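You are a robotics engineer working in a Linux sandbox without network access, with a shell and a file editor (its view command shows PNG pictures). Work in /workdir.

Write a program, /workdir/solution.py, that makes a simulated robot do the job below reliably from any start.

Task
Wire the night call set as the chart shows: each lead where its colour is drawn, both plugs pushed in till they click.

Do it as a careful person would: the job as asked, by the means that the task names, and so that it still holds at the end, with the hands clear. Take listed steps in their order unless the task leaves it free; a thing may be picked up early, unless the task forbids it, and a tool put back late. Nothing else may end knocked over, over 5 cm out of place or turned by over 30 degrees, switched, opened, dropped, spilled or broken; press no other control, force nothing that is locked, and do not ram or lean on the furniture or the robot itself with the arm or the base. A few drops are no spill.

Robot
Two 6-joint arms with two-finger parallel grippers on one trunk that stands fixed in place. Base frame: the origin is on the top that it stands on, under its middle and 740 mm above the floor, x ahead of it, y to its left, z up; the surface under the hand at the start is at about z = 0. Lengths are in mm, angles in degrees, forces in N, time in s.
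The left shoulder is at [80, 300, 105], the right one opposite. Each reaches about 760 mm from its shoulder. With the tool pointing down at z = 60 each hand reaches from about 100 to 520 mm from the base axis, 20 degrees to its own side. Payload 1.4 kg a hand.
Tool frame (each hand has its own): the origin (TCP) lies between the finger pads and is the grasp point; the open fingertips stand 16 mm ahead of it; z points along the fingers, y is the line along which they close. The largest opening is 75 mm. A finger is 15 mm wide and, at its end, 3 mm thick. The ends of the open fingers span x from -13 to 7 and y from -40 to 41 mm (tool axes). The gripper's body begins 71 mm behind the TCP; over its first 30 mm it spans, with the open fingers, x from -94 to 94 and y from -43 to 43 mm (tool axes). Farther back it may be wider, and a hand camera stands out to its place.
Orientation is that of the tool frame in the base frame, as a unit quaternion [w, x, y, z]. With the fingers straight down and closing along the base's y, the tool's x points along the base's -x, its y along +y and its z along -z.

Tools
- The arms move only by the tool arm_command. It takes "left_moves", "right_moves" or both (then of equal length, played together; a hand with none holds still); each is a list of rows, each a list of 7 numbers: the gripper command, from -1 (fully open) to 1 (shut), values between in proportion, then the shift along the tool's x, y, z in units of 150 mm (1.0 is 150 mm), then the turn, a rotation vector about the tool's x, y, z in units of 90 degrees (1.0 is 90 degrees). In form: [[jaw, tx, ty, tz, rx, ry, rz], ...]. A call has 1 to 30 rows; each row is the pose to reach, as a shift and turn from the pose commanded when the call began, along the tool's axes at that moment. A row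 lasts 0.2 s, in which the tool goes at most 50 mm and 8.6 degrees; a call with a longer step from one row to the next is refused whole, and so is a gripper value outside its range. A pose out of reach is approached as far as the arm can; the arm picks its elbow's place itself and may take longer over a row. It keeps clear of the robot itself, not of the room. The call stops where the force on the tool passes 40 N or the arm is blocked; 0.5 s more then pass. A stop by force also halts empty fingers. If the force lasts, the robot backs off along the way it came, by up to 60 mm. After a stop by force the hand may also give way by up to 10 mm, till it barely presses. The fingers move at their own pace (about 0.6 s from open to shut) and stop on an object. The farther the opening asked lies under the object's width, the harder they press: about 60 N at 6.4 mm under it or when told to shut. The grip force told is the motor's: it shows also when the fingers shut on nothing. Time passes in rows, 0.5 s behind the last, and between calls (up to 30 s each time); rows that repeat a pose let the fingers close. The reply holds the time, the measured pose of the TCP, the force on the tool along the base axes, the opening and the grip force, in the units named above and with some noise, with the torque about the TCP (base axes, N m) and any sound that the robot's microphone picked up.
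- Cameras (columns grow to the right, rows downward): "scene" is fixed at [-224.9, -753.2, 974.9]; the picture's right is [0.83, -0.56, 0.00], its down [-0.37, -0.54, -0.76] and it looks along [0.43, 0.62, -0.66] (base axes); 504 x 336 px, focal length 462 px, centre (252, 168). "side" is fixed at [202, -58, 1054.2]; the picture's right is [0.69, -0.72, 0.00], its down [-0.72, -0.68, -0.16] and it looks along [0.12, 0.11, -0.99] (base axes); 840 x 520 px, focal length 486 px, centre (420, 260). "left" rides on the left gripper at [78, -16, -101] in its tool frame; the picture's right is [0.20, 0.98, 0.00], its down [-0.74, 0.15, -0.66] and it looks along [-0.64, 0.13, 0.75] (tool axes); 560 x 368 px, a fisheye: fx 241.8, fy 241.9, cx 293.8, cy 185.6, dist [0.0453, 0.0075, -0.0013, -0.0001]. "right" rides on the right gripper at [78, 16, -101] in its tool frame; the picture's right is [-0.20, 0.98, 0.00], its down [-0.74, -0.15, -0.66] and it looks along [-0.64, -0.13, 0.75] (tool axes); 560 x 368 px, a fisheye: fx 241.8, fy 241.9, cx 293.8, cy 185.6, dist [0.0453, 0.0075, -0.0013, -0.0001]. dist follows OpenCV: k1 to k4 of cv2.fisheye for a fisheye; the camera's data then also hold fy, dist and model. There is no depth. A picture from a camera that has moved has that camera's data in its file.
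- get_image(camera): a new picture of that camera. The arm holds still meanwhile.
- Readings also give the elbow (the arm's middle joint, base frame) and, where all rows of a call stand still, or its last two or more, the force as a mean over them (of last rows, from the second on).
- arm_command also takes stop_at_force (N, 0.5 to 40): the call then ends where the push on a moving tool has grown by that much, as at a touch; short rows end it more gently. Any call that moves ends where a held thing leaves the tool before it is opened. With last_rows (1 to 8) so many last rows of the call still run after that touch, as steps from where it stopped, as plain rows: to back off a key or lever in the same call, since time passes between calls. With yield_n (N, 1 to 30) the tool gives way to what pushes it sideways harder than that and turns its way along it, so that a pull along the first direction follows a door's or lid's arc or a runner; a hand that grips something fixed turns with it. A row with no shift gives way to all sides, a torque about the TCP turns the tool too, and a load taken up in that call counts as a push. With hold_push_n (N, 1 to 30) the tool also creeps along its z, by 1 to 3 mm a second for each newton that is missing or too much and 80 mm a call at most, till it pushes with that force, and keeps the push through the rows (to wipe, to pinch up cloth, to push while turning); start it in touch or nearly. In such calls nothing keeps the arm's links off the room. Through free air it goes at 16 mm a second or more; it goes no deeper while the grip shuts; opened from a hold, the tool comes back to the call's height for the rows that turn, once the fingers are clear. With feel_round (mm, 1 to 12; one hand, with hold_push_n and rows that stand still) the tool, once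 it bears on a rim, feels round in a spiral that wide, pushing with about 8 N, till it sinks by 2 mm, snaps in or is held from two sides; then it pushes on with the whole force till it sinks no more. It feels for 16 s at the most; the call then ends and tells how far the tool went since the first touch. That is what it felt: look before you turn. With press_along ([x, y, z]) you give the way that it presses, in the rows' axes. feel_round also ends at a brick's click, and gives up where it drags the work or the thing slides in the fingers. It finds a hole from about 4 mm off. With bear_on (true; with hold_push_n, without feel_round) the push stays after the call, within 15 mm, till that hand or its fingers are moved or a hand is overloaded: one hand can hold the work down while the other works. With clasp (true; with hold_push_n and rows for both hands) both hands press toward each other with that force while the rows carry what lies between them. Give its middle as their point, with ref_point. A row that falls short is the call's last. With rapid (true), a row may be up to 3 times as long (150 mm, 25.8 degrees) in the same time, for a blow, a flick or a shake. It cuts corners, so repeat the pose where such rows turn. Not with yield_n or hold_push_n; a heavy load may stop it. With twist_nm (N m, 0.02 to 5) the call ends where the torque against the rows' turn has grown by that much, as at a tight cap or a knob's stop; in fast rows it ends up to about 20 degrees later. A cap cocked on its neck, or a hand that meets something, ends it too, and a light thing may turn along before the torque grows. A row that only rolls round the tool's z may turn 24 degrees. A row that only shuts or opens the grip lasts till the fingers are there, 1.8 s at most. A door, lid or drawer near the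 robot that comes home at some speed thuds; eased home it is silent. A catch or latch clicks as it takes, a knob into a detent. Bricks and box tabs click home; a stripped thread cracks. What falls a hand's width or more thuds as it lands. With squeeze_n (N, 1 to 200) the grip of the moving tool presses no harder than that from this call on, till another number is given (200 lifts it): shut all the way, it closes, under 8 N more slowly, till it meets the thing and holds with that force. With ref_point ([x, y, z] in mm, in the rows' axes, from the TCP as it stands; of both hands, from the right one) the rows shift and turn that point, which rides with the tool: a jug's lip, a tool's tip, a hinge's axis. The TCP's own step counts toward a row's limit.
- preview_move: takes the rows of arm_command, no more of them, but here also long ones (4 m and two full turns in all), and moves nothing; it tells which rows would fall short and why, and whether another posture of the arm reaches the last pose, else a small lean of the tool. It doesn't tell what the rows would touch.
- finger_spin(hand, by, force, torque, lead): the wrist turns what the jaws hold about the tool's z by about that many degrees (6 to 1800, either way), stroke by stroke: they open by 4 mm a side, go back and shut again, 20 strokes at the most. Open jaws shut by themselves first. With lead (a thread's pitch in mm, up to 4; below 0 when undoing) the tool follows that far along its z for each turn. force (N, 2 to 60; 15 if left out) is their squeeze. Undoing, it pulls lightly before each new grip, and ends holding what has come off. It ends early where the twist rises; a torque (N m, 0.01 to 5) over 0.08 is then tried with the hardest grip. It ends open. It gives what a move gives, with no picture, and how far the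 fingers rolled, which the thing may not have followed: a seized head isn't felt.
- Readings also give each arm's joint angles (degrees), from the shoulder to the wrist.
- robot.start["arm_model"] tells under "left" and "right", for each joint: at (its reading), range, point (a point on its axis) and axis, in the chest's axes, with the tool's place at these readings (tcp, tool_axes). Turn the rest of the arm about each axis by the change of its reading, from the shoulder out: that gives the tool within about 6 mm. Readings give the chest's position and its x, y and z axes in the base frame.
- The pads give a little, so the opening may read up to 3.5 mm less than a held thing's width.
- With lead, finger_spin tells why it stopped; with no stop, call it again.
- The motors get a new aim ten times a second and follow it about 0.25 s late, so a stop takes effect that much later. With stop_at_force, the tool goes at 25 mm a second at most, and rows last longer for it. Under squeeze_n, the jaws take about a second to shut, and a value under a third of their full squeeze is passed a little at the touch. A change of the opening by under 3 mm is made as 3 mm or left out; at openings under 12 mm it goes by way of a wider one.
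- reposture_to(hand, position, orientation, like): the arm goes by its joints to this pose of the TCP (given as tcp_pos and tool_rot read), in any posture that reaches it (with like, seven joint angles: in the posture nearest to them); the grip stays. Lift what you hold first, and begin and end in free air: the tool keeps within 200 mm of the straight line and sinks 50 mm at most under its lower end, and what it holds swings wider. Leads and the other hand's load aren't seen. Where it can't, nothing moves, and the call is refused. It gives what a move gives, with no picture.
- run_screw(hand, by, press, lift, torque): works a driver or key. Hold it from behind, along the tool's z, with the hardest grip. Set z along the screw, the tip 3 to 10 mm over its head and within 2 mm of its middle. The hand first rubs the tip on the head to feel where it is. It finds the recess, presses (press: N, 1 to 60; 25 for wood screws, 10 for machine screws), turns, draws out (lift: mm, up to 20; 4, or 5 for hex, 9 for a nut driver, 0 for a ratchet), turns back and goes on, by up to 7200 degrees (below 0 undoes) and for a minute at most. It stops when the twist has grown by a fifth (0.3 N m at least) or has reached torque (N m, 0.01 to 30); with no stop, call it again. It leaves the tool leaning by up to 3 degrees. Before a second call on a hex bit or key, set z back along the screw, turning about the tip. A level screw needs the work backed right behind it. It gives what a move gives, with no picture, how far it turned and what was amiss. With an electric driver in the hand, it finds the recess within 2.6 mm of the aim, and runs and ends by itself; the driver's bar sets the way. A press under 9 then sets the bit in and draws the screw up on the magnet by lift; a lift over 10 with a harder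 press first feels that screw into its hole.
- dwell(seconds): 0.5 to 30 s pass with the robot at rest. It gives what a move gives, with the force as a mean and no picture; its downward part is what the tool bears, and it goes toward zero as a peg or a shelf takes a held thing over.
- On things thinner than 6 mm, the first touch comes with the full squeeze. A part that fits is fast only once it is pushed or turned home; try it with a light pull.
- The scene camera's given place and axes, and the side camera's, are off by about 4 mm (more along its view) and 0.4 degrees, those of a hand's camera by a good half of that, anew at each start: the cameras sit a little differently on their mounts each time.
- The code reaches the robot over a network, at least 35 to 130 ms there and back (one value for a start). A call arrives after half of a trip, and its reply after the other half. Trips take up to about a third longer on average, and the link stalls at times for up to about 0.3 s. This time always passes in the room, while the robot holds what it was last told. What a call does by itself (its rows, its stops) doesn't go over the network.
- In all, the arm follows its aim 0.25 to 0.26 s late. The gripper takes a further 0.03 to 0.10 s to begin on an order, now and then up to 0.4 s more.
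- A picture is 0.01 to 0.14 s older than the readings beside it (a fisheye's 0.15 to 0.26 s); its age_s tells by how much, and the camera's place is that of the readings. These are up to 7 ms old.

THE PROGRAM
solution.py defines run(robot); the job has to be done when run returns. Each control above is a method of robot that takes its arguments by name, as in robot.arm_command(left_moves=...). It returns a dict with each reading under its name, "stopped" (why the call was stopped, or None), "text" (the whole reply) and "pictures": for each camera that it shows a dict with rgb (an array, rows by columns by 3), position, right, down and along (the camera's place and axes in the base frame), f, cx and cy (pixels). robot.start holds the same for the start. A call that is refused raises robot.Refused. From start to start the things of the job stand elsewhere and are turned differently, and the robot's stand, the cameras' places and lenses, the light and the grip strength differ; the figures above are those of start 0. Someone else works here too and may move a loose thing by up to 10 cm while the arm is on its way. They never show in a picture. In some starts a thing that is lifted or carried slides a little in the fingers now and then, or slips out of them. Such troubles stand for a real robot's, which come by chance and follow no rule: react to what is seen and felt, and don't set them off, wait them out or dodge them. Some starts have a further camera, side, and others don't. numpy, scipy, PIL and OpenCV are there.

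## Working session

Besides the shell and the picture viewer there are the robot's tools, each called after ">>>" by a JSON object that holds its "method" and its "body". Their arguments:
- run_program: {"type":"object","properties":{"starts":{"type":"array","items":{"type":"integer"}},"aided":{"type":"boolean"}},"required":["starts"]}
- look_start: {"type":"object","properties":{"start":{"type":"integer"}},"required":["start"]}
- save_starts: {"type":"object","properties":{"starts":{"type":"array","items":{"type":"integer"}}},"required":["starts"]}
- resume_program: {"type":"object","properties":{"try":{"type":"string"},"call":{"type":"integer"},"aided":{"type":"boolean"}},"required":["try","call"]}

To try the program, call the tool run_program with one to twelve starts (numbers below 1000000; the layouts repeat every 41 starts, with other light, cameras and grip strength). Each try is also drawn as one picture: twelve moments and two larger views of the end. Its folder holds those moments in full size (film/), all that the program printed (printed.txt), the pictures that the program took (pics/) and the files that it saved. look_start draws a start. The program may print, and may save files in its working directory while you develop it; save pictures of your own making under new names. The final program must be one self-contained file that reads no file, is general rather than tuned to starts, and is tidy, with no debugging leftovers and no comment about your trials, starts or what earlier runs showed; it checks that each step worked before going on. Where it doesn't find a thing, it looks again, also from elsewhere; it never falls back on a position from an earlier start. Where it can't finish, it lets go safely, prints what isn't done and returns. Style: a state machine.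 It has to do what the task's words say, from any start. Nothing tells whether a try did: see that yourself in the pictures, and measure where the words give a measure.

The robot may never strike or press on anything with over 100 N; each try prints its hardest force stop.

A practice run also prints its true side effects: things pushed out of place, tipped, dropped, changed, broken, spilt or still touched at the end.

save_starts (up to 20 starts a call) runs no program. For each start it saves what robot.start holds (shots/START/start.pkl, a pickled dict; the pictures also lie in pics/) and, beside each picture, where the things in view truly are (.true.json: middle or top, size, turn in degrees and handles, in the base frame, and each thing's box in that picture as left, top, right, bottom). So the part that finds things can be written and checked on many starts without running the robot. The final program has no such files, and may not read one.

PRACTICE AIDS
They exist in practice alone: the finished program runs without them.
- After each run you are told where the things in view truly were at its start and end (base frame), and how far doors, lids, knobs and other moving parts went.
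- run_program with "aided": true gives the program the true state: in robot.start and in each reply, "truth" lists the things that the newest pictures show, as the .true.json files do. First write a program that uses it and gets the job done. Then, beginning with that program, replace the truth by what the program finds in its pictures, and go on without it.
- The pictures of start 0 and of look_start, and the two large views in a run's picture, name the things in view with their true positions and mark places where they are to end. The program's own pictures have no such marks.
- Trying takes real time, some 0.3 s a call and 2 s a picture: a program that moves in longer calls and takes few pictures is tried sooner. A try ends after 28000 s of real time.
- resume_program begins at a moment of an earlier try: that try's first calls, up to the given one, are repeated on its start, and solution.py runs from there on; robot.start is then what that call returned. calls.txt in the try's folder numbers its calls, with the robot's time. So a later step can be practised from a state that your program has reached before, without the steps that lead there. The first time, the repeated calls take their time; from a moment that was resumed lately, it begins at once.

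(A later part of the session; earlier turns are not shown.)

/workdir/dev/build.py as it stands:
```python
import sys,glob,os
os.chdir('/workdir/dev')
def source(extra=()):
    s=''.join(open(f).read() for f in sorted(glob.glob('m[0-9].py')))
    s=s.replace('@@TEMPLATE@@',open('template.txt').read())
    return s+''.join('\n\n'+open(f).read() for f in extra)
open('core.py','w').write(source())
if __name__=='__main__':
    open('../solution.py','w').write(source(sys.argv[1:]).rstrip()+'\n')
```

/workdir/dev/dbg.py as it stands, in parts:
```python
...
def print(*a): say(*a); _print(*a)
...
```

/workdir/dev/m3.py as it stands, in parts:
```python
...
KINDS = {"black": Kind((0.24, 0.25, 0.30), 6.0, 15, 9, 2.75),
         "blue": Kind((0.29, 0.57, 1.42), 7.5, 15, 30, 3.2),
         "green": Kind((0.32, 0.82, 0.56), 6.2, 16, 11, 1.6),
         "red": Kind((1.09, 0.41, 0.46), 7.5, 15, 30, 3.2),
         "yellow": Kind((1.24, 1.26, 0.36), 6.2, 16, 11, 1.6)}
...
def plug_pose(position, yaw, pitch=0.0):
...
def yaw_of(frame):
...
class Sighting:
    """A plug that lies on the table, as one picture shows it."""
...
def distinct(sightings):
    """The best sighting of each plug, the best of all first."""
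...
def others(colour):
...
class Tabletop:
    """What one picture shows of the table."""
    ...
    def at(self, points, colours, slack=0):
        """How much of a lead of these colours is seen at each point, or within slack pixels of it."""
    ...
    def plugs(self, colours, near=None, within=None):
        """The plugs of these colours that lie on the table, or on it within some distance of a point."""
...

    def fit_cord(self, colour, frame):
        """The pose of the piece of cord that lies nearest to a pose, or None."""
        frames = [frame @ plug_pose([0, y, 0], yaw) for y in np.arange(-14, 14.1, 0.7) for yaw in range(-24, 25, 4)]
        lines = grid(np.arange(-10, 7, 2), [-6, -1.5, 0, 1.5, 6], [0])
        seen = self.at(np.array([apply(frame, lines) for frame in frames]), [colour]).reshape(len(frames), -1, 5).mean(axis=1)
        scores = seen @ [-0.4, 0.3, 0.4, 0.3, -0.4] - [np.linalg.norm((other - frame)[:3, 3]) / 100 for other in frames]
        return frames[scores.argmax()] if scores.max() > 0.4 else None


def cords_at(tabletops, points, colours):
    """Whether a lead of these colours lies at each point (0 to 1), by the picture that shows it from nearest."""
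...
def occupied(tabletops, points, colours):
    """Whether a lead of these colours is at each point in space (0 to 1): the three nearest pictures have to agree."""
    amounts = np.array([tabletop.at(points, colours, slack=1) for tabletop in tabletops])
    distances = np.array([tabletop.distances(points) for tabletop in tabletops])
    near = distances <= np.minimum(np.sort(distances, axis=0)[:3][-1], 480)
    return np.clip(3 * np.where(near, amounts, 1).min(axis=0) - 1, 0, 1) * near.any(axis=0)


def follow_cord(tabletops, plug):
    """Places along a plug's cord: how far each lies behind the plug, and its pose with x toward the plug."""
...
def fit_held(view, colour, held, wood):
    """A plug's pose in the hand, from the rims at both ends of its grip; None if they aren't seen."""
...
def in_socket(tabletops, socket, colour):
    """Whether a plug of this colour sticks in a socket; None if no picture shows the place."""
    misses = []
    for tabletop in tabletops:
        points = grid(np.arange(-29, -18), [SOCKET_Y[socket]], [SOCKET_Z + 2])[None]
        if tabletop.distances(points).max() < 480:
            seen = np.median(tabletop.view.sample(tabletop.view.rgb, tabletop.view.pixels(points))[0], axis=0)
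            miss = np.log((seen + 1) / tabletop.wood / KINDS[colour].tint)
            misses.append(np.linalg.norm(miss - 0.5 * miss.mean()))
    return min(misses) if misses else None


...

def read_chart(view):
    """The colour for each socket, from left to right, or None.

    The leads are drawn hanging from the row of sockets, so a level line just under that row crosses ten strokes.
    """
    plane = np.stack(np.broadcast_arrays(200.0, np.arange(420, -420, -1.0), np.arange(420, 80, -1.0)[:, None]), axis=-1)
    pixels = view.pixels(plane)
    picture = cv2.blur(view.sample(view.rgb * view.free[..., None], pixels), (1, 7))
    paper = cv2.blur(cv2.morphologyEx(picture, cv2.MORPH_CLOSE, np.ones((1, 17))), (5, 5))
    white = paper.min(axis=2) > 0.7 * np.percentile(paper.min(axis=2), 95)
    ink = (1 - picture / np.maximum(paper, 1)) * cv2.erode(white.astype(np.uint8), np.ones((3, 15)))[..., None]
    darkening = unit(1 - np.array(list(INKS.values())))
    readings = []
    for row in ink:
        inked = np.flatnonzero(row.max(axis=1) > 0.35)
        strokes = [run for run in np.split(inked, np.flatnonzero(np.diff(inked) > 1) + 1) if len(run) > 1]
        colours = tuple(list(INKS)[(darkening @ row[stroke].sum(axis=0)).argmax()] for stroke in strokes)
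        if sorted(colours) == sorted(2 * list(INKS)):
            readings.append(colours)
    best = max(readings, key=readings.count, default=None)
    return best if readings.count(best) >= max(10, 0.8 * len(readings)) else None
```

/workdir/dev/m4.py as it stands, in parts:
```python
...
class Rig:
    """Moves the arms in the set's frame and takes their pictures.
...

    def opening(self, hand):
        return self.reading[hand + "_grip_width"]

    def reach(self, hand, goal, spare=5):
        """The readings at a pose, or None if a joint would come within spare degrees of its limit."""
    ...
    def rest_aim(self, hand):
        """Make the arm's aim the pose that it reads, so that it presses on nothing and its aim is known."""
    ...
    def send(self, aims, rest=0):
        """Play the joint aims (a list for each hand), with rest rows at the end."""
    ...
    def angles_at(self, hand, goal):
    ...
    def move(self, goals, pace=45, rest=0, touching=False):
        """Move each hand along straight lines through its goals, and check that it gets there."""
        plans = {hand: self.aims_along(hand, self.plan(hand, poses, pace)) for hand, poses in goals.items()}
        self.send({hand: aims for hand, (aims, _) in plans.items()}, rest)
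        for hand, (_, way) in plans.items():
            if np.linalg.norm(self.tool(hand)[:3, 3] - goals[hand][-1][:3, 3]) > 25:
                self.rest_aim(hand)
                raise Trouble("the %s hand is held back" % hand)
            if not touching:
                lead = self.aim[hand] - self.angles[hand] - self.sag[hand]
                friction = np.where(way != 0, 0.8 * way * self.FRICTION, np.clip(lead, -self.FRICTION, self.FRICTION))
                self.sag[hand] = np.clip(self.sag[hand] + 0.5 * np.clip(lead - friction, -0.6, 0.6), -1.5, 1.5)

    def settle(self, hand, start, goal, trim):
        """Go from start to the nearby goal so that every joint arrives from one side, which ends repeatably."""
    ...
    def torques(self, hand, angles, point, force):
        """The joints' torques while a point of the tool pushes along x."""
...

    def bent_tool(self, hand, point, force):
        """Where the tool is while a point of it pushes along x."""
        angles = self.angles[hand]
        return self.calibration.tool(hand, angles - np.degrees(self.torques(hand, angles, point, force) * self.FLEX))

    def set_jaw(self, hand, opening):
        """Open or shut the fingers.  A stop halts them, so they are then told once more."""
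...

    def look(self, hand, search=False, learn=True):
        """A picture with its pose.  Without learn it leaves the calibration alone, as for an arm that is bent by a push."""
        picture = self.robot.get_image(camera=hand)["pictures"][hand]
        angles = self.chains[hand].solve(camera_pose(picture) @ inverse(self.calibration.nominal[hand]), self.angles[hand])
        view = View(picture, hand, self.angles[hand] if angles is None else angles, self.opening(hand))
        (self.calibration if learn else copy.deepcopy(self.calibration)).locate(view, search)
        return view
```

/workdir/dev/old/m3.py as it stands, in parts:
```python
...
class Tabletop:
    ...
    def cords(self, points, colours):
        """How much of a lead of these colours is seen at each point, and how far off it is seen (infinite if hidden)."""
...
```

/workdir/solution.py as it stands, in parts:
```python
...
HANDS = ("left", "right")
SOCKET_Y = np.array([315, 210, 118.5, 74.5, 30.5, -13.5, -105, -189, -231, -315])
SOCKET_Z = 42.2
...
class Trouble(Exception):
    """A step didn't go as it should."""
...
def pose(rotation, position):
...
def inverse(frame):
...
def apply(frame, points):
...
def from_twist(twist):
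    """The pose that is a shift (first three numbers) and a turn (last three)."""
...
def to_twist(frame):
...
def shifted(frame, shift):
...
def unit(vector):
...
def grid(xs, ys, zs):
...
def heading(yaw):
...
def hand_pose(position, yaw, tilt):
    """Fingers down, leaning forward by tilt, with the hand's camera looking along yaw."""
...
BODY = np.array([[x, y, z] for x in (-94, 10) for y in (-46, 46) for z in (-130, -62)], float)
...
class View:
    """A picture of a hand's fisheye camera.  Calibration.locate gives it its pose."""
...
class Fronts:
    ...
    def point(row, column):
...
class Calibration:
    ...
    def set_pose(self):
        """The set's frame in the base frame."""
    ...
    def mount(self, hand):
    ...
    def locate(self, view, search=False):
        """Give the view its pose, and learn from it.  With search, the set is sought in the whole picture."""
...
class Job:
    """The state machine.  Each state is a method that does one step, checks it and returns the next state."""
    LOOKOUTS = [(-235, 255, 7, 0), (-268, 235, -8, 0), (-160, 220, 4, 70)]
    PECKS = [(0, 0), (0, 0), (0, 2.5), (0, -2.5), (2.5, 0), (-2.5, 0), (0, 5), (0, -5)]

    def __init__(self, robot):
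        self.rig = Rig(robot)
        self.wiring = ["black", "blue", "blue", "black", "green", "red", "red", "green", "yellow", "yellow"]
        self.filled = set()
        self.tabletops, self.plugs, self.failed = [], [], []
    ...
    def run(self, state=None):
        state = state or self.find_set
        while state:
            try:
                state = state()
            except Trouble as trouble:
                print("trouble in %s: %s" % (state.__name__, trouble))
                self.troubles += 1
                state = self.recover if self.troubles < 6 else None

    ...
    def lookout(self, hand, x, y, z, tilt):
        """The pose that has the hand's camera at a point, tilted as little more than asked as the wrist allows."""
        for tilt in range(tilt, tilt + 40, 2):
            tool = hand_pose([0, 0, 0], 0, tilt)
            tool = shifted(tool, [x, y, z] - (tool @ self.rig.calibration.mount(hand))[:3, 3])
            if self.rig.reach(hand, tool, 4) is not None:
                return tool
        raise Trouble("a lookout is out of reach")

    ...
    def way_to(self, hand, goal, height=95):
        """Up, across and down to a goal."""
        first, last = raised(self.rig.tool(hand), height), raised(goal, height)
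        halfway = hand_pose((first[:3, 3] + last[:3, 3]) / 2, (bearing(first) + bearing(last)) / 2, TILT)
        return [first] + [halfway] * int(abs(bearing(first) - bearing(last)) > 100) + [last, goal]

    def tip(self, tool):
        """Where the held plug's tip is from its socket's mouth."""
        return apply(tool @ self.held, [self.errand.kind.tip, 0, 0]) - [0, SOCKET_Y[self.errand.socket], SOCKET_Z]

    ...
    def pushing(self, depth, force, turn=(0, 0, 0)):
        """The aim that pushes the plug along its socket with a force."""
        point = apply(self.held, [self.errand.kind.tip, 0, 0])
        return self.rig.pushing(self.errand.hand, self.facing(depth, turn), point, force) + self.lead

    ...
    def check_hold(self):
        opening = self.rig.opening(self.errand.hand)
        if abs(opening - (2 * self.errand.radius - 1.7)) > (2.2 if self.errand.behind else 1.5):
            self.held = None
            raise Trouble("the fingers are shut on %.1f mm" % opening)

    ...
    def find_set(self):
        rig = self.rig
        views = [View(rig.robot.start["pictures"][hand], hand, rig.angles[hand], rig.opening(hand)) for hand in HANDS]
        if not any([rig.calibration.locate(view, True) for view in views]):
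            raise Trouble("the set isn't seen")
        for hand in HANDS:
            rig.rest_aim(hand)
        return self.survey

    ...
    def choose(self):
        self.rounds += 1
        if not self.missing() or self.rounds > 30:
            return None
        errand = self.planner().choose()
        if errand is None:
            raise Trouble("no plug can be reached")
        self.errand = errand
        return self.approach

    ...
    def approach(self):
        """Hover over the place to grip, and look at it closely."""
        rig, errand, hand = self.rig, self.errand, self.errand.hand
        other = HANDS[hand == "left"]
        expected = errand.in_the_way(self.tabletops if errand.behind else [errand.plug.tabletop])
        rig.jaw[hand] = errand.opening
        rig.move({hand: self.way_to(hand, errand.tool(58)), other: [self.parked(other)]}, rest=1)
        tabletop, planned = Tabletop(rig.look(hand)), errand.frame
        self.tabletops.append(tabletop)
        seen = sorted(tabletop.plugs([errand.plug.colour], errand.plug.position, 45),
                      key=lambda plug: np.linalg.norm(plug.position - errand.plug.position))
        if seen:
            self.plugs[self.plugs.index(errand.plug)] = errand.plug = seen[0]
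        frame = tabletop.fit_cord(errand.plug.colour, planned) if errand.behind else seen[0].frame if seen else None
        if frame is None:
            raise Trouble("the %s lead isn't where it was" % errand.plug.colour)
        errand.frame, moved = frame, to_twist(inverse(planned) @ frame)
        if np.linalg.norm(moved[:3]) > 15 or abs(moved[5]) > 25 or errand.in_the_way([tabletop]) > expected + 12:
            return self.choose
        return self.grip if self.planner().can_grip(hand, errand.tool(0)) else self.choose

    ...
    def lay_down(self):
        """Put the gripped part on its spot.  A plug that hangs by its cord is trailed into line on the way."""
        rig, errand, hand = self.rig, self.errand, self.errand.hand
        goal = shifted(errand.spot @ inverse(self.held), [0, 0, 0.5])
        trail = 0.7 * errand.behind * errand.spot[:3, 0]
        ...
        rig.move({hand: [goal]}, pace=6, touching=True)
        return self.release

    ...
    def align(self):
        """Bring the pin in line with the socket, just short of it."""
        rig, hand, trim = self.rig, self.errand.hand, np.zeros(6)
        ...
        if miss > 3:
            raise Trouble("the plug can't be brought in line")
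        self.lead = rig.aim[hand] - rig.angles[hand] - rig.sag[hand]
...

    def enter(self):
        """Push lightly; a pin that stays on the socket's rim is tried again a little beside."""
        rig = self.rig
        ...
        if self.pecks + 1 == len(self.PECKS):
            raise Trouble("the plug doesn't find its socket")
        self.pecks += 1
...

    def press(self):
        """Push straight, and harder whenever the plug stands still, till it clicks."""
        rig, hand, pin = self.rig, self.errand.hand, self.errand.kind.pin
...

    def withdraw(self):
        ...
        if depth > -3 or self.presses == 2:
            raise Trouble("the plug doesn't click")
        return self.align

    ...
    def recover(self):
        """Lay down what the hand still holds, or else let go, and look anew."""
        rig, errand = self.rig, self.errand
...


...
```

```bash
cd /workdir/dev; python3 - <<'E'
s=open('m3.py').read()
s=s.replace("return min(misses) if misses else None","return bool(min(misses) < 0.45) if misses else None")
s=s.replace('''(0 to 1): the three nearest pictures have to agree."""''','''(0 to 1): all near pictures have to agree."""''')
s=s.replace("near = distances <= np.minimum(np.sort(distances, axis=0)[:3][-1], 480)","near = distances <= np.clip(np.sort(distances, axis=0)[:2][-1], 400, 520)")
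open('m3.py','w').write(s)
s=open('m4.py').read()
s=s.replace("-0.6, 0.6), -1.5, 1.5)","-0.6, 0.6), -2.5, 2.5)")
s=s.replace('''    def bent_tool(self''','''    def strongest(self, hand, point):
        """The push along x, by a point of the tool, at which a joint gives way nearly as far as the arm allows."""
        return 24 / np.abs(np.degrees(self.torques(hand, self.angles[hand], point, 1) / self.STIFFNESS)).max()

    def bent_tool(self''')
s=s.replace('''    def look(self, hand, search=False, learn=True):''','''    def look(self, hand, search=False, learn=True):''')
open('m4.py','w').write(s)
E
cat > m5.py <<'E'
# ---------------------------------------------------------------------------------------------------- planning

TILT = 34
CARRY_HEIGHT = 130
CORNER = np.array([6.0, 0, 16])
CAMERA_CASE = grid((62, 96), (-34, 0, 34), (-118, -84))
# Sections of a finger (tool axes): z, the x of its front and back edges, and its thickness.
FINGER_SECTIONS = np.array([[16, -6, 6, 3], [-10, -25, 7, 8], [-35, -43, 7, 24], [-52, -65, 7, 25], [-62, -94, 7, 25]])


def fingers_at(point, yaw, tilt=TILT):
    """The hand's pose that has the lowest corner of its fingers at a point."""
    tool = hand_pose(point, yaw, tilt)
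    return shifted(tool, -tool[:3, :3] @ CORNER)


def grip_of(frame, height=0.0, turned=False):
    """The hand's pose for gripping a plug or cord on the table from behind or, turned, from its front."""
    return fingers_at([*apply(frame, [6 if turned else -6, 0, 0])[:2], height], yaw_of(frame) + 180 * turned)


def usual_hold(kind):
    """A plug's pose in the hand that has gripped it as planned."""
    plug = plug_pose([0, 0, kind.radius], 0)
    return inverse(grip_of(plug)) @ plug


def plug_facing(socket, kind, roll, offset, turn=(0, 0, 0)):
    """The pose of a plug, rolled about its pin, that has its tip at an offset from a socket's mouth, turned about that mouth."""
    mouth = from_twist([0, SOCKET_Y[socket], SOCKET_Z, *turn]) @ from_twist([0, 0, 0, roll, 0, 0])
    return mouth @ plug_pose(np.add([-kind.tip, 0, 0], offset), 0)


def raised(tool, height):
    return shifted(tool, [0, 0, max(0, height - tool[2, 3])])


def lifted_off(tool):
    """The pose in which the open fingers have left what they gripped."""
    return tool @ pose(np.eye(3), [-13, 0, -34])


def bearing(tool):
    """The yaw along which a hand's camera looks."""
    return np.degrees(np.arctan2(-tool[0, 1], tool[1, 1]))


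def hand_fits(tool, opening, filled):
    """Whether the hand can come down to this pose past the units and the plugs in the filled sockets."""
    sections = np.linspace(FINGER_SECTIONS[:-1], FINGER_SECTIONS[1:], 5).reshape(-1, 4)
    finger = np.concatenate([grid(np.linspace(front, back, 4), [opening / 2, opening / 2 + thickness], [z])
                             for z, front, back, thickness in sections])
    x, y, z = apply(tool, np.r_[finger, finger * [1, -1, 1], BODY, CAMERA_CASE]).T
    top = np.select([x > 14, x > -3, x > -14], [100, 87, 17], -10) * (np.abs(y) < 375)
    for socket in filled:
        top = np.maximum(top, 53 * ((x > -52) & (np.abs(y - SOCKET_Y[socket]) < 11)))
    return not np.any((top > 0) & (z < top))


class Errand:
    """One plug's way.

    A hand grips the plug, or its cord some length behind it.  Where other cords lie over the plug, the fingers come
    down behind them and run up to the plug, which shoves them aside.  The hand takes the plug to a socket, or lays it
    down so that the gripped part comes to a spot.
    """
    RUN_UPS = (0, 8, 16, 24, 32, 42, 52, 64)

    def __init__(self, plug, hand, frame, behind=0, turned=False):
        self.plug, self.kind, self.hand, self.frame, self.behind, self.turned = plug, plug.kind, hand, frame, behind, turned
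        self.radius = 2.0 if behind else plug.kind.radius
        self.opening = 2 * self.radius + (16 if behind else 12)
        self.run_up = 0
        self.socket = self.roll = self.spot = None

    def tool(self, height, frame=None):
        return grip_of(self.frame if frame is None else frame, height, self.turned)

    def landing(self):
        """The pose that the fingers come down at."""
        return self.frame @ pose(np.eye(3), [-self.run_up, 0, 0])

    def landing_opening(self):
        return self.opening if self.run_up < 24 else 15

    def clutter(self, tabletops):
        """Maps (1 mm a cell) of what lies around the place to grip: along, across, and what is low, high and of this lead."""
        along, across = np.arange(-80, 12), np.arange(-17, 18)
        ground = pose(self.frame[:3, :3], self.frame[:3, 3] * [1, 1, 0]) @ plug_pose([0, 0, 0], 180 * self.turned)
        points = apply(ground, grid(along, across, [2, 6, 10, 14, 19, 25, 32, 40])).reshape(-1, 8, 3)
        foreign = occupied(tabletops, points, others(self.plug.colour)).reshape(len(along), len(across), 8)
        own = occupied(tabletops, points[:, :2], [self.plug.colour]).reshape(len(along), len(across), 2)
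        return along[:, None], np.abs(across), foreign[..., :4].max(axis=2), foreign[..., 4:].max(axis=2), own.max(axis=2)

    def in_the_way(self, clutter):
        """How much the fingers would meet on their way, in square mm of cord that they land on."""
        along, across, low, high, own = clutter
        under = (along >= -13 - self.run_up) & (along <= 7 - self.run_up)
        passed = (along > 7 - self.run_up) & (along <= 7) & (across < self.opening / 2 + 3)
        fingers = np.interp(across - self.landing_opening() / 2, [1, 5], [1, 0])
        beside = across > np.where(along > -20, self.radius + 4, 7)
        return float((under * fingers * np.maximum(low, 0.3 * high * (across < 5))).sum()
                     + 0.04 * (passed * low).sum() + 0.5 * ((under * fingers + passed) * beside * own).sum())

    def pull(self, tabletops):
        """How far the plug has to be drawn back to come out from under other cords."""
        kind, along = self.kind, np.arange(-12 - self.run_up - self.behind, self.kind.tip + 2)
        points = apply(self.plug.frame, grid(along, [-4, 0, 4], np.arange(2, 38, 5))).reshape(len(along), -1, 3)
        under = occupied(tabletops, points, others(self.plug.colour)).max(axis=1) > 0.6
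        return 0 if self.turned or under.sum() < 3 else min(kind.tip + 10 - along[under].min(), 100)


class Planner:
    """Chooses what to do next with the plugs that lie on the table.

    A lead is wired from the plug that leads the way, so that its legs don't cross, and before the leads that would
    come to lie on it.  Tried holds the places where something was done before: these are shunned.
    """

    def __init__(self, rig, wiring, filled, tabletops, plugs, tried):
        self.rig, self.wiring, self.filled, self.tabletops, self.plugs = rig, wiring, filled, tabletops, plugs
        self.tried = tried

    def sockets(self, colour, filled):
        return [socket for socket, wanted in enumerate(self.wiring) if wanted == colour and (socket in self.filled) == filled]

    def tries(self, colour, places, within):
        return sum(np.linalg.norm((places - place)[..., :2], axis=-1) < within for other, place in self.tried if other == colour)

    def can_grip(self, hand, tool, spare=8):
        return hand_fits(tool, 28, self.filled) and all(self.rig.reach(hand, raised(tool, z), spare) is not None
                                                        for z in (0, CARRY_HEIGHT))

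    def roll_at(self, hand, socket, held=None):
        """How the hand is rolled at a socket, or None if it can't serve it.

        Leaning toward its own side, a hand reaches farther across and shares the push among its wrist's joints.
        """
        kind = KINDS[self.wiring[socket]]
        for roll in np.array([38, 25, 10]) * (-1 if hand == "left" else 1):
            home = plug_facing(socket, kind, roll, [kind.pin, 0, 0]) @ inverse(usual_hold(kind) if held is None else held)
            if (hand_fits(home, 2 * kind.radius + 12, self.filled) and self.rig.reach(hand, home, 26) is not None
                    and self.rig.reach(hand, raised(home, CARRY_HEIGHT), 12) is not None):
                return roll
        return None

    def best_run_up(self, errand):
        """Give the errand the run-up with which the fingers meet least, and tell what that costs."""
        clutter, costs = errand.clutter(self.tabletops), {}
        for errand.run_up in [0] if errand.behind or errand.turned else Errand.RUN_UPS:
            if not errand.run_up or self.rig.reach(errand.hand, errand.tool(0, errand.landing()), 6) is not None:
                costs[errand.run_up] = (errand.in_the_way(clutter) + errand.run_up / 10
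                                        + 20 * self.tries(errand.plug.colour, errand.landing()[:3, 3], 12))
        errand.run_up = min(costs, key=costs.get)
        return costs[errand.run_up] + 5 * self.tries(errand.plug.colour, errand.frame[:3, 3], 40)

    def encloses(self, plug, other):
        """Whether another lead's plug lies beside this plug's cord, where that cord would sweep it along."""
        behind, beside, _ = apply(inverse(plug.frame), other.position)
        return other.colour != plug.colour and -190 < behind < -45 and abs(beside) < 36

    def lead_cost(self, colour):
        """What speaks against wiring this lead next."""
        if self.sockets(colour, True):
            return -25
        ys, cost = SOCKET_Y[self.sockets(colour, False)], 0
        for other in [plug for plug in self.plugs if plug.colour != colour]:
            enclosing = [plug.colour for plug in self.plugs if self.encloses(plug, other)]
            draped = np.interp(max(ys.min() - other.position[1], other.position[1] - ys.max()), [10, 40], [1, 0])
            cost += draped * (4 if enclosing else 2) + 8 * (colour in enclosing)
        return cost

    def socket_cost(self, plug, socket):
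        """What speaks against this socket: crossing the lead's other leg, and keeping the hand from plugs that lie before it."""
        y, cost = SOCKET_Y[socket], 0
        for other in [other for other in self.plugs if other is not plug]:
            cost += (4 * np.interp(abs(other.position[1] - y), [25, 50], [1, 0]) * np.interp(other.position[0], [-110, -70], [0, 1])
                     * (3 if other.colour == plug.colour else 1))
            if other.colour == plug.colour:
                side = np.sign(plug.position[1] - other.position[1])
                cost += 5 * (side != np.sign(y - SOCKET_Y[self.sockets(plug.colour, False)].mean()))
                cost += 7 * (side != np.sign(y - other.position[1]))
        return cost

    def free_spot(self, errand):
        """A clear place to lay the plug down in, best of all one from where a hand can easily take it to a socket."""
        plug, radius = errand.plug, errand.kind.radius
        places = grid(np.arange(-244, -99, 12), np.arange(-408, 409, 12), [radius])
        around = grid(np.arange(-36, 40, 3), np.arange(-27, 28, 3), [3 - radius])
        costs = cords_at(self.tabletops, places[:, None] + around, others(plug.colour)) @ np.exp(-(around[:, :2] ** 2).sum(axis=1) / 30 ** 2)
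        costs += np.linalg.norm(places - plug.position, axis=1) / 100 + 10 * self.tries(plug.colour, places, 45)
        for other in self.plugs:
            costs += 50 * (np.linalg.norm(places - other.position, axis=1) < 45)
        for socket in self.sockets(plug.colour, True):
            costs += np.maximum(np.linalg.norm(places - [errand.behind - 40, SOCKET_Y[socket], 0], axis=1) - 290 + errand.behind, 0)
        order = np.argsort(costs)
        order = order[np.sort(np.unique(places[order] // 48, axis=0, return_index=True)[1])]
        takers = [hand for hand in HANDS if any(self.roll_at(hand, socket) for socket in self.sockets(plug.colour, False))]
        spots = []
        for yaw in np.sign(plug.yaw) * np.array([0, 35, 60, 80]) if errand.turned else [0]:
            for cost, place in zip(costs[order], places[order]):
                lying = plug_pose(place, yaw)
                sprung = shifted(lying, 45 * unit(plug.position - place + 1e-6) * [0, 1, 0])
                spot = shifted(lying, [0, 0, errand.frame[2, 3] - radius] - errand.behind * heading(yaw))
                if cost < 50 and self.can_grip(errand.hand, errand.tool(0, spot)):
                    able = [hand for hand in HANDS if self.can_grip(hand, grip_of(lying))]
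                    handy = any(hand in takers and self.can_grip(hand, grip_of(sprung)) for hand in able)
                    spots += [(cost + abs(yaw) / 8 + 25 * (not handy), spot)] * bool(able)
                    if handy:
                        break
        return min(spots, key=lambda spot: spot[0])[1] if spots else None

    def ways(self, plug):
        """The errands that bring a plug on, each with its cost.  The spot of one without a socket is still to be found."""
        found = []
        for hand in HANDS:
            taking = Errand(plug, hand, plug.frame)
            if self.can_grip(hand, taking.tool(0)):
                cost = self.best_run_up(taking) + 3 * (not self.can_grip(hand, taking.tool(0), 22))
                found.append((cost + 16, taking))
                for socket in self.sockets(plug.colour, False):
                    errand = copy.copy(taking)
                    errand.socket, errand.roll = socket, self.roll_at(hand, socket)
                    if errand.roll:
                        across = abs(SOCKET_Y[socket] - self.rig.shoulder(hand)[1])
                        found.append((cost + self.socket_cost(plug, socket) + across / 200, errand))
        if not any(cost < 30 for cost, _ in found):
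            for behind, frame in [(0, plug.frame), *follow_cord(self.tabletops, plug)]:
                for errand in [Errand(plug, hand, frame, behind, turned) for hand in HANDS for turned in (False, True)]:
                    if (behind or errand.turned) and self.can_grip(errand.hand, errand.tool(0)):
                        found.append((28 + behind / 8 + 4 * errand.turned + self.best_run_up(errand), errand))
        return [(cost + self.lead_cost(plug.colour), errand) for cost, errand in found]

    def reseating(self):
        """The errand for a plug that sticks in its socket without having clicked, if there is one."""
        for socket, colour in enumerate(self.wiring):
            lying = sum(plug.colour == colour for plug in self.plugs)
            if socket not in self.filled and lying < len(self.sockets(colour, False)) and in_socket(self.tabletops, socket, colour):
                for hand in sorted(HANDS, key=lambda hand: abs(SOCKET_Y[socket] - self.rig.shoulder(hand)[1])):
                    roll = self.roll_at(hand, socket)
                    if roll:
                        frame = plug_facing(socket, KINDS[colour], roll, [0.7 * KINDS[colour].pin, 0, 0])
                        errand = Errand(Sighting(self.tabletops[0], colour, frame, 1, 1), hand, frame)
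                        errand.socket, errand.roll = socket, roll
                        return errand
        return None

    def choose(self):
        for _, errand in sorted((way for plug in self.plugs for way in self.ways(plug)), key=lambda way: way[0])[:12]:
            if errand.socket is None:
                errand.spot = self.free_spot(errand)
            if errand.socket is not None or errand.spot is not None:
                return errand
        return None


E
python3 - <<'E'
s=open('/workdir/dev/m4.py').read()
s=s.replace('''    def opening(self, hand):''','''    def shoulder(self, hand):
        return apply(inverse(self.calibration.set_pose()), self.chains[hand].points[0])

    def opening(self, hand):''')
open('/workdir/dev/m4.py','w').write(s)
E
cat > m6.py <<'E'
# ---------------------------------------------------------------------------------------------------- the job

class Job:
    """The state machine.  Each state is a method that does one step, checks it and returns the next state."""
    # The cameras' x and z, the hands' tilt, and how far apart they go.
    LOOKOUTS = [(-235, 255, 7, 0), (-268, 235, -8, 0), (-160, 220, 4, 70)]
    CHART_LOOKOUTS = [("left", -150, 40, 280), ("right", -150, -40, 280), ("left", -90, 60, 260), ("right", -90, -60, 300)]
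    PECKS = [(0, 0), (0, 0), (0, 2), (0, -2), (2, 0), (-2, 0)]
    MOST_ROUNDS, MOST_TROUBLES = 70, 25

    def __init__(self, robot):
        self.rig = Rig(robot)
        self.wiring, self.filled, self.unlocated = None, set(), set(HANDS)
        self.tabletops, self.plugs, self.tried = [], [], []
        self.errand = self.held = self.lead = self.empty_sag = None
        self.pecks = self.presses = self.troubles = self.rounds = 0

    def run(self, state=None):
        state = state or self.begin
        while state:
            try:
                state = state()
            except (Trouble, ValueError, IndexError, cv2.error) as trouble:
                print("trouble in %s: %s" % (state.__name__, trouble))
                self.troubles += 1
                state = self.recover if self.troubles < self.MOST_TROUBLES + 5 else self.finish

    # ------------------------------------------------------------ helpers

    def missing(self, colour):
        """How many plugs of a colour aren't in yet."""
        return 2 - sum(self.wiring[socket] == colour for socket in self.filled)

    def planner(self):
        return Planner(self.rig, self.wiring, self.filled, self.tabletops, self.plugs, self.tried)

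    def lookout(self, hand, x, y, z, tilt):
        """The pose that has the hand's camera at a point, tilted as little more than asked as the wrist allows."""
        for tilt in range(tilt, tilt + 40, 2):
            tool = hand_pose([0, 0, 0], 0, tilt)
            tool = shifted(tool, [x, y, z] - (tool @ self.rig.calibration.mount(hand))[:3, 3])
            if self.rig.reach(hand, tool, 4) is not None:
                return tool
        raise Trouble("a lookout is out of reach")

    def parked(self, hand):
        x, z, tilt, _ = self.LOOKOUTS[0]
        return self.lookout(hand, x, self.rig.shoulder(hand)[1] + (130 if hand == "left" else -130), z, tilt)

    def way_to(self, hand, goal, height=95):
        """Up, across and down to a goal."""
        first, last = raised(self.rig.tool(hand), height), raised(goal, height)
        halfway = hand_pose((first[:3, 3] + last[:3, 3]) / 2, (bearing(first) + bearing(last)) / 2, TILT)
        return [first] + [halfway] * int(abs(bearing(first) - bearing(last)) > 100) + [last, goal]

    def go_alone(self, hand, goal):
        """Bring one hand to a goal while the other makes room."""
        other = HANDS[hand == "left"]
        self.rig.move({hand: self.way_to(hand, goal), other: [self.parked(other)]}, rest=1)

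    def look_over(self, x, z, tilt, shift):
        """What the hands' cameras show of the table, each from two places."""
        rig, tabletops = self.rig, []
        middle = (rig.shoulder("left")[1] + rig.shoulder("right")[1]) / 2
        stops = [(290 + shift, np.clip(shift - 95, middle - 200, middle - 40)),
                 (np.clip(95 - shift, middle + 40, middle + 200), -290 - shift)]
        for stop in sorted(stops, key=lambda stop: sum(abs(rig.tool(hand)[1, 3] - y) for hand, y in zip(HANDS, stop))):
            rig.move({hand: self.way_to(hand, self.lookout(hand, x, y, z, tilt)) for hand, y in zip(HANDS, stop)}, rest=1)
            for hand in HANDS:
                view = rig.look(hand, search=hand in self.unlocated)
                self.unlocated = self.unlocated - {hand} if view.marks else self.unlocated | {hand}
                tabletops += [Tabletop(view)] if view.marks else []
        return tabletops

    def tip_in_hand(self):
        return apply(self.held, [self.errand.kind.tip, 0, 0])

    def tip(self, tool):
        """Where the held plug's tip is from its socket's mouth."""
        return apply(tool, self.tip_in_hand()) - [0, SOCKET_Y[self.errand.socket], SOCKET_Z]

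    def facing(self, depth, turn=(0, 0, 0)):
        errand = self.errand
        return plug_facing(errand.socket, errand.kind, errand.roll, [depth, *self.PECKS[self.pecks]], turn) @ inverse(self.held)

    def beside_socket(self):
        """The hand's pose in which its camera sees the held plug against the plain front of the unit."""
        y = SOCKET_Y[self.errand.socket]
        neighbour = SOCKET_Y[np.abs(SOCKET_Y - y).argsort()[1]]
        return shifted(self.facing(-20), [0, 15 * np.sign(neighbour - y), -2])

    def pushing(self, depth, force, turn=(0, 0, 0)):
        """The aim that pushes the plug along its socket with a force."""
        return self.rig.pushing(self.errand.hand, self.facing(depth, turn), self.tip_in_hand(), force) + self.lead

    def lean(self, depth, force, turn=(0, 0, 0), rows=2):
        """Push, and tell how deep the plug is then and by what turn it is askew."""
        rig, hand = self.rig, self.errand.hand
        rig.send({hand: np.linspace(rig.aim[hand], self.pushing(depth, force, turn), rows + 1)[1:]})
        tool = rig.bent_tool(hand, self.tip_in_hand(), force)
        return self.tip(tool)[0], np.degrees(np.cross([1, 0, 0], (tool @ self.held)[:3, 0]))

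    def rock(self, depth, force, turn, angle):
        """Push while the plug's rear end goes round in a small circle, which frees the joints of their friction."""
        circle = np.linspace(0, 2 * np.pi, 7)
        rocks = angle * np.c_[1.5 * np.sin(circle), np.cos(circle), np.sin(circle)]
        self.rig.send({self.errand.hand: [self.pushing(depth, force, np.add(turn, rock)) for rock in rocks]})

    def shut(self):
        rig, hand = self.rig, self.errand.hand
        self.empty_sag, self.pecks, self.presses = rig.sag[hand], 0, 0
        rig.set_jaw(hand, 0)
        self.check_hold()

    def check_hold(self):
        """A plug has to show its width; a cord sinks into the pads, and has only to be alone between them."""
        opening = self.rig.opening(self.errand.hand)
        if opening > 4.5 if self.errand.behind else abs(opening - (2 * self.errand.radius - 1.5)) > 1.5:
            self.held = None
            raise Trouble("the fingers are shut on %.1f mm" % opening)

    # ------------------------------------------------------------ finding things

    def begin(self):
        rig = self.rig
        for hand in HANDS:
            rig.calibration.locate(View(rig.robot.start["pictures"][hand], hand, rig.angles[hand], rig.opening(hand)), True)
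        for hand in HANDS:
            rig.rest_aim(hand)
        return self.survey

    def survey(self):
        """Look over the table and the sockets, from further places while plugs are missing."""
        self.rig.jaw = {hand: 20.0 if self.wiring else 75.0 for hand in HANDS}
        self.errand, self.tabletops, seen = None, [], []
        for lookout in self.LOOKOUTS:
            tabletops = self.look_over(*lookout)
            self.tabletops += tabletops
            self.filled = {socket for socket in self.filled if in_socket(self.tabletops, socket, self.wiring[socket]) is not False}
            seen = distinct(seen + [plug for tabletop in tabletops for plug in tabletop.plugs(filter(self.missing, KINDS))])
            self.plugs = [plug for colour in KINDS for plug in [plug for plug in seen if plug.colour == colour][:self.missing(colour)]]
            if len(self.tabletops) >= 4 and sum(plug.fit > 0.75 for plug in self.plugs) == len(SOCKET_Y) - len(self.filled):
                break
        if not self.tabletops:
            raise Trouble("the set isn't seen")
        return self.choose if self.wiring else self.read_chart

    def read_chart(self):
        for hand, x, y, z in self.CHART_LOOKOUTS:
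            self.go_alone(hand, self.lookout(hand, x, y, z, 72))
            self.wiring = wiring_on_chart(self.rig.look(hand, learn=False))
            if self.wiring:
                return self.choose
        raise Trouble("the chart can't be read")

    def choose(self):
        self.rounds += 1
        if len(self.filled) == len(SOCKET_Y) or self.rounds > self.MOST_ROUNDS or self.troubles >= self.MOST_TROUBLES:
            return self.finish
        self.errand = self.planner().reseating()
        if self.errand:
            return self.regrip
        self.errand = self.planner().choose()
        if self.errand is None:
            raise Trouble("no plug can be reached")
        return self.approach

    # ------------------------------------------------------------ taking a plug

    def approach(self):
        """Hover over the place to grip, and look at it closely."""
        rig, errand, hand = self.rig, self.errand, self.errand.hand
        planned, expected = errand.frame, self.planner().best_run_up(errand)
        rig.jaw[hand] = 0.0
        self.go_alone(hand, errand.tool(60, planned @ pose(np.eye(3), [-min(errand.run_up, 25), 0, 0])))
        tabletop = Tabletop(rig.look(hand))
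        self.tabletops.append(tabletop)
        seen = sorted(tabletop.plugs([errand.plug.colour], errand.plug.position, 45),
                      key=lambda plug: np.linalg.norm(plug.position - errand.plug.position))
        if seen:
            self.plugs[self.plugs.index(errand.plug)] = errand.plug = seen[0]
        if errand.behind:
            frame = tabletop.fit_cord(errand.plug.colour, planned)
        else:
            frame = seen[0].frame if seen else planned if tabletop.covers(errand.plug) else None
        if frame is None:
            raise Trouble("the %s lead isn't where it was" % errand.plug.colour)
        errand.frame, moved = frame, to_twist(inverse(planned) @ frame)
        if np.linalg.norm(moved[:3]) > 15 or abs(moved[5]) > 25 or self.planner().best_run_up(errand) > expected + 15:
            return self.choose
        return self.reach_down if self.planner().can_grip(hand, errand.tool(0), 3) else self.choose

    def reach_down(self):
        """Come down with shut fingers, so that no cord gets between them, open them low, and run up to the place to grip."""
        rig, errand, hand = self.rig, self.errand, self.errand.hand
        landing, height = errand.landing(), -2 if errand.behind else 0
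        rig.move({hand: [errand.tool(50, landing), errand.tool(2 * errand.kind.radius + 5, landing)]}, pace=20)
        rig.set_jaw(hand, errand.landing_opening())
        rig.move({hand: [errand.tool(height, landing)]}, pace=6, touching=True)
        if errand.run_up:
            rig.set_jaw(hand, errand.opening)
            rig.move({hand: [errand.tool(height)]}, pace=8, touching=True)
        miss = apply(rig.look(hand).tool(), CORNER) - apply(errand.tool(0), CORNER)
        if miss[2] > 4 or np.linalg.norm(miss) > 8:
            raise Trouble("the fingers are held off the %s lead" % errand.plug.colour)
        return self.grip

    def grip(self):
        rig, errand, hand = self.rig, self.errand, self.errand.hand
        self.shut()
        held = inverse(rig.look(hand).tool()) @ errand.frame
        along, across = unit(held[:3, 0] * [1, 0, 1]), np.array([0, np.sign(held[1, 1]), 0])
        self.held = pose(np.stack([along, across, np.cross(along, across)], axis=1), held[:3, 3] * [1, 0, 1])
        pull, tool = errand.pull(self.tabletops), shifted(rig.tool(hand), [0, 0, 4])
        while pull > 0 and rig.reach(hand, shifted(tool, -pull * errand.frame[:3, 0]), 2) is None:
            pull -= 10
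        if pull > 0:
            rig.move({hand: [tool, shifted(tool, -pull * errand.frame[:3, 0])]}, pace=15, touching=True)
        return self.lay_down if errand.socket is None else self.carry

    def regrip(self):
        """Take hold of a plug that sticks in its socket."""
        rig, errand, hand = self.rig, self.errand, self.errand.hand
        goal = errand.frame @ inverse(usual_hold(errand.kind))
        rig.jaw[hand] = errand.opening
        self.go_alone(hand, lifted_off(goal))
        rig.look(hand)
        rig.move({hand: [goal]}, pace=6, touching=True)
        self.shut()
        self.held, self.lead = usual_hold(errand.kind), rig.aim[hand] - rig.angles[hand] - rig.sag[hand]
        return self.withdraw

    def lay_down(self):
        """Put the gripped part on its spot.  A plug that hangs by its cord is trailed into line on the way."""
        rig, errand, hand = self.rig, self.errand, self.errand.hand
        self.tried += [(errand.plug.colour, errand.spot[:3, 3])]
        goal = shifted(errand.spot @ inverse(self.held), [0, 0, 0.5])
        goal = shifted(goal, [0, 0, max(0, -apply(goal, CORNER)[2])])
        trail = 0.7 * errand.behind * errand.spot[:3, 0]
        rig.move({hand: self.way_to(hand, shifted(goal, trail + [0, 0, 14]), 85) + [shifted(goal, [0, 0, 10])]}, pace=28, touching=True)
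        rig.move({hand: [goal]}, pace=6, touching=True)
        return self.release

    def release(self):
        rig, hand = self.rig, self.errand.hand
        rig.set_jaw(hand, self.errand.opening)
        if self.empty_sag is not None:
            rig.sag[hand] = self.empty_sag
        self.held = self.empty_sag = None
        rig.move({hand: [lifted_off(rig.tool(hand))]}, pace=15, touching=True)
        return self.survey

    # ------------------------------------------------------------ plugging it in

    def carry(self):
        """Lift the cord clear of the other leads, and bring the plug over its socket."""
        rig, hand = self.rig, self.errand.hand
        rig.move({hand: self.way_to(hand, raised(self.beside_socket(), 100), CARRY_HEIGHT)}, pace=30)
        self.check_hold()
        rig.look(hand)
        return self.inspect

    def inspect(self):
        """See how the plug sits in the fingers now."""
        rig, errand, hand = self.rig, self.errand, self.errand.hand
        rig.move({hand: [self.beside_socket()]}, pace=18, rest=1)
        self.check_hold()
        held = fit_held(rig.look(hand), errand.plug.colour, self.held, self.wood(hand))
        if held is not None:
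            self.held, errand.roll = held, self.planner().roll_at(hand, errand.socket, held)
        if errand.roll is None:
            raise Trouble("the plug sits askew in the fingers")
        rig.move({hand: [self.facing(-15)]}, pace=12, touching=True)
        return self.align

    def wood(self, hand):
        return np.median([tabletop.wood for tabletop in self.tabletops if tabletop.view.hand == hand], axis=0)

    def align(self):
        """Bring the pin in line with the socket, just short of it."""
        rig, hand, trim = self.rig, self.errand.hand, np.zeros(6)
        for attempt in range(5):
            goal = self.facing(-5)
            rig.settle(hand, self.facing(-13), goal, trim)
            miss = np.linalg.norm((self.tip(rig.look(hand).tool()) - self.tip(goal))[1:])
            if miss < 0.8 + 0.15 * attempt:
                break
            trim = np.clip(trim + 0.8 * (rig.angles_at(hand, goal) - rig.angles[hand]), -2.5, 2.5)
        self.check_hold()
        if miss > 3:
            raise Trouble("the plug can't be brought in line")
        self.lead = rig.aim[hand] - rig.angles[hand] - rig.sag[hand]
        return self.enter

    def enter(self):
        """Push lightly; a pin that stays on the socket's rim is tried again a little beside."""
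        rig = self.rig
        rig.clicked = False
        self.lean(-1, 1, rows=3)
        self.lean(0, 7, rows=5)
        depth, _ = self.lean(5, 10)
        if depth < 3.5 and not rig.clicked:
            self.rock(5, 10, (0, 0, 0), 1.5)
            depth, _ = self.lean(5, 11)
        if depth > 3.5 or rig.clicked:
            return self.press
        self.lean(-8, 0, rows=3)
        if self.pecks + 1 == len(self.PECKS):
            raise Trouble("the plug doesn't find its socket")
        self.pecks += 1
        return self.inspect

    def press(self):
        """Push straight, and harder whenever the plug stands still, till it clicks."""
        rig, hand, pin = self.rig, self.errand.hand, self.errand.kind.pin
        force, strongest, turn, stalls = 10, min(rig.strongest(hand, self.tip_in_hand()), 28), np.zeros(3), 0
        depth, gain = self.tip(rig.bent_tool(hand, self.tip_in_hand(), force))[0], pin - 12
        try:
            while not rig.clicked and stalls < 4:
                goal = min(depth + 5, pin + 1)
                if gain < 3:
                    stalls += force >= strongest
                    force = min(force + 3, strongest * (1 + 0.03 * stalls))
                    if force > 15:
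                        self.rock(goal, force - 1, turn, 1.5 + 0.4 * stalls)
                if not rig.clicked:
                    reached, askew = self.lean(goal, force, turn)
                    depth, gain, turn = reached, reached - depth, np.clip(turn - 0.6 * askew, -3, 3)
            self.lean(min(depth, pin) if not rig.clicked else pin, 0, rows=3)
        except Trouble:
            self.check_hold()
        if not rig.clicked:
            return self.withdraw
        self.filled.add(self.errand.socket)
        return self.release

    def withdraw(self):
        """Draw out a plug that hasn't been heard to click.  One that is all the way in and holds fast is home."""
        rig, hand = self.rig, self.errand.hand
        depth = self.tip(rig.look(hand, learn=False).tool())[0]
        for force in range(-3, -20, -3):
            before = np.inf
            while -6 < depth < before - 2:
                before, (depth, _) = depth, self.lean(depth - 5, force)
        self.lean(depth if depth > 0 else -12, 0, rows=3)
        self.presses += 1
        if depth > self.errand.kind.pin - 2:
            self.filled.add(self.errand.socket)
            return self.release
        if depth > -3 or self.presses > 1 + (self.errand.frame[2, 3] > 30):
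            raise Trouble("the plug doesn't click")
        return self.inspect

    # ------------------------------------------------------------ when something went wrong, and the end

    def recover(self):
        """Lay down what the hand still holds, or else let go, and look anew."""
        rig, errand = self.rig, self.errand
        if errand is None:
            return self.survey if self.troubles < self.MOST_TROUBLES else self.finish
        self.tried.append((errand.plug.colour, errand.landing()[:3, 3]))
        if self.held is not None and errand.spot is None and rig.opening(errand.hand) > 5:
            errand.spot = self.planner().free_spot(errand)
            if errand.spot is not None:
                rig.move({errand.hand: [shifted(rig.tool(errand.hand), [-12, 0, 0])]}, pace=10, touching=True)
                return self.lay_down
        return self.release

    def finish(self):
        """Leave the hands open and clear, and tell what isn't done."""
        for hand in HANDS:
            try:
                self.rig.set_jaw(hand, 40.0)
                self.rig.move({hand: self.way_to(hand, self.parked(hand))}, touching=True)
            except Trouble as trouble:
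                print("the %s hand isn't parked: %s" % (hand, trouble))
        undone = [colour for colour in KINDS if self.missing(colour)]
        print("Not wired: " + ", ".join(undone) if undone else "All five leads are wired as the chart shows.")


def run(robot):
    Job(robot).run()
E
python3 - <<'E'
s=open('/workdir/dev/m3.py').read()
s=s.replace("def read_chart(view):","def wiring_on_chart(view):")
s=s.replace('''    def fit_cord(self, colour, frame):''','''    def covers(self, plug):
        """Whether leads fill the place of a plug here, as they do if it still lies there, half hidden."""
        return self.at(apply(plug.frame, grid(np.arange(-12, 13, 3), [-3, 0, 3], [2])), KINDS).mean() > 0.7

    def fit_cord(self, colour, frame):''')
open('/workdir/dev/m3.py','w').write(s)
E
python3 build.py dbg.py && python3 -c "import ast;ast.parse(open('/workdir/solution.py').read())"; tail -c 300 m3.py | cat -A | tail -4
```

```text
        if sorted(colours) == sorted(2 * list(INKS)):$
            readings.append(colours)$
    best = max(readings, key=readings.count, default=None)$
    return best if readings.count(best) >= max(10, 0.8 * len(readings)) else None$
```

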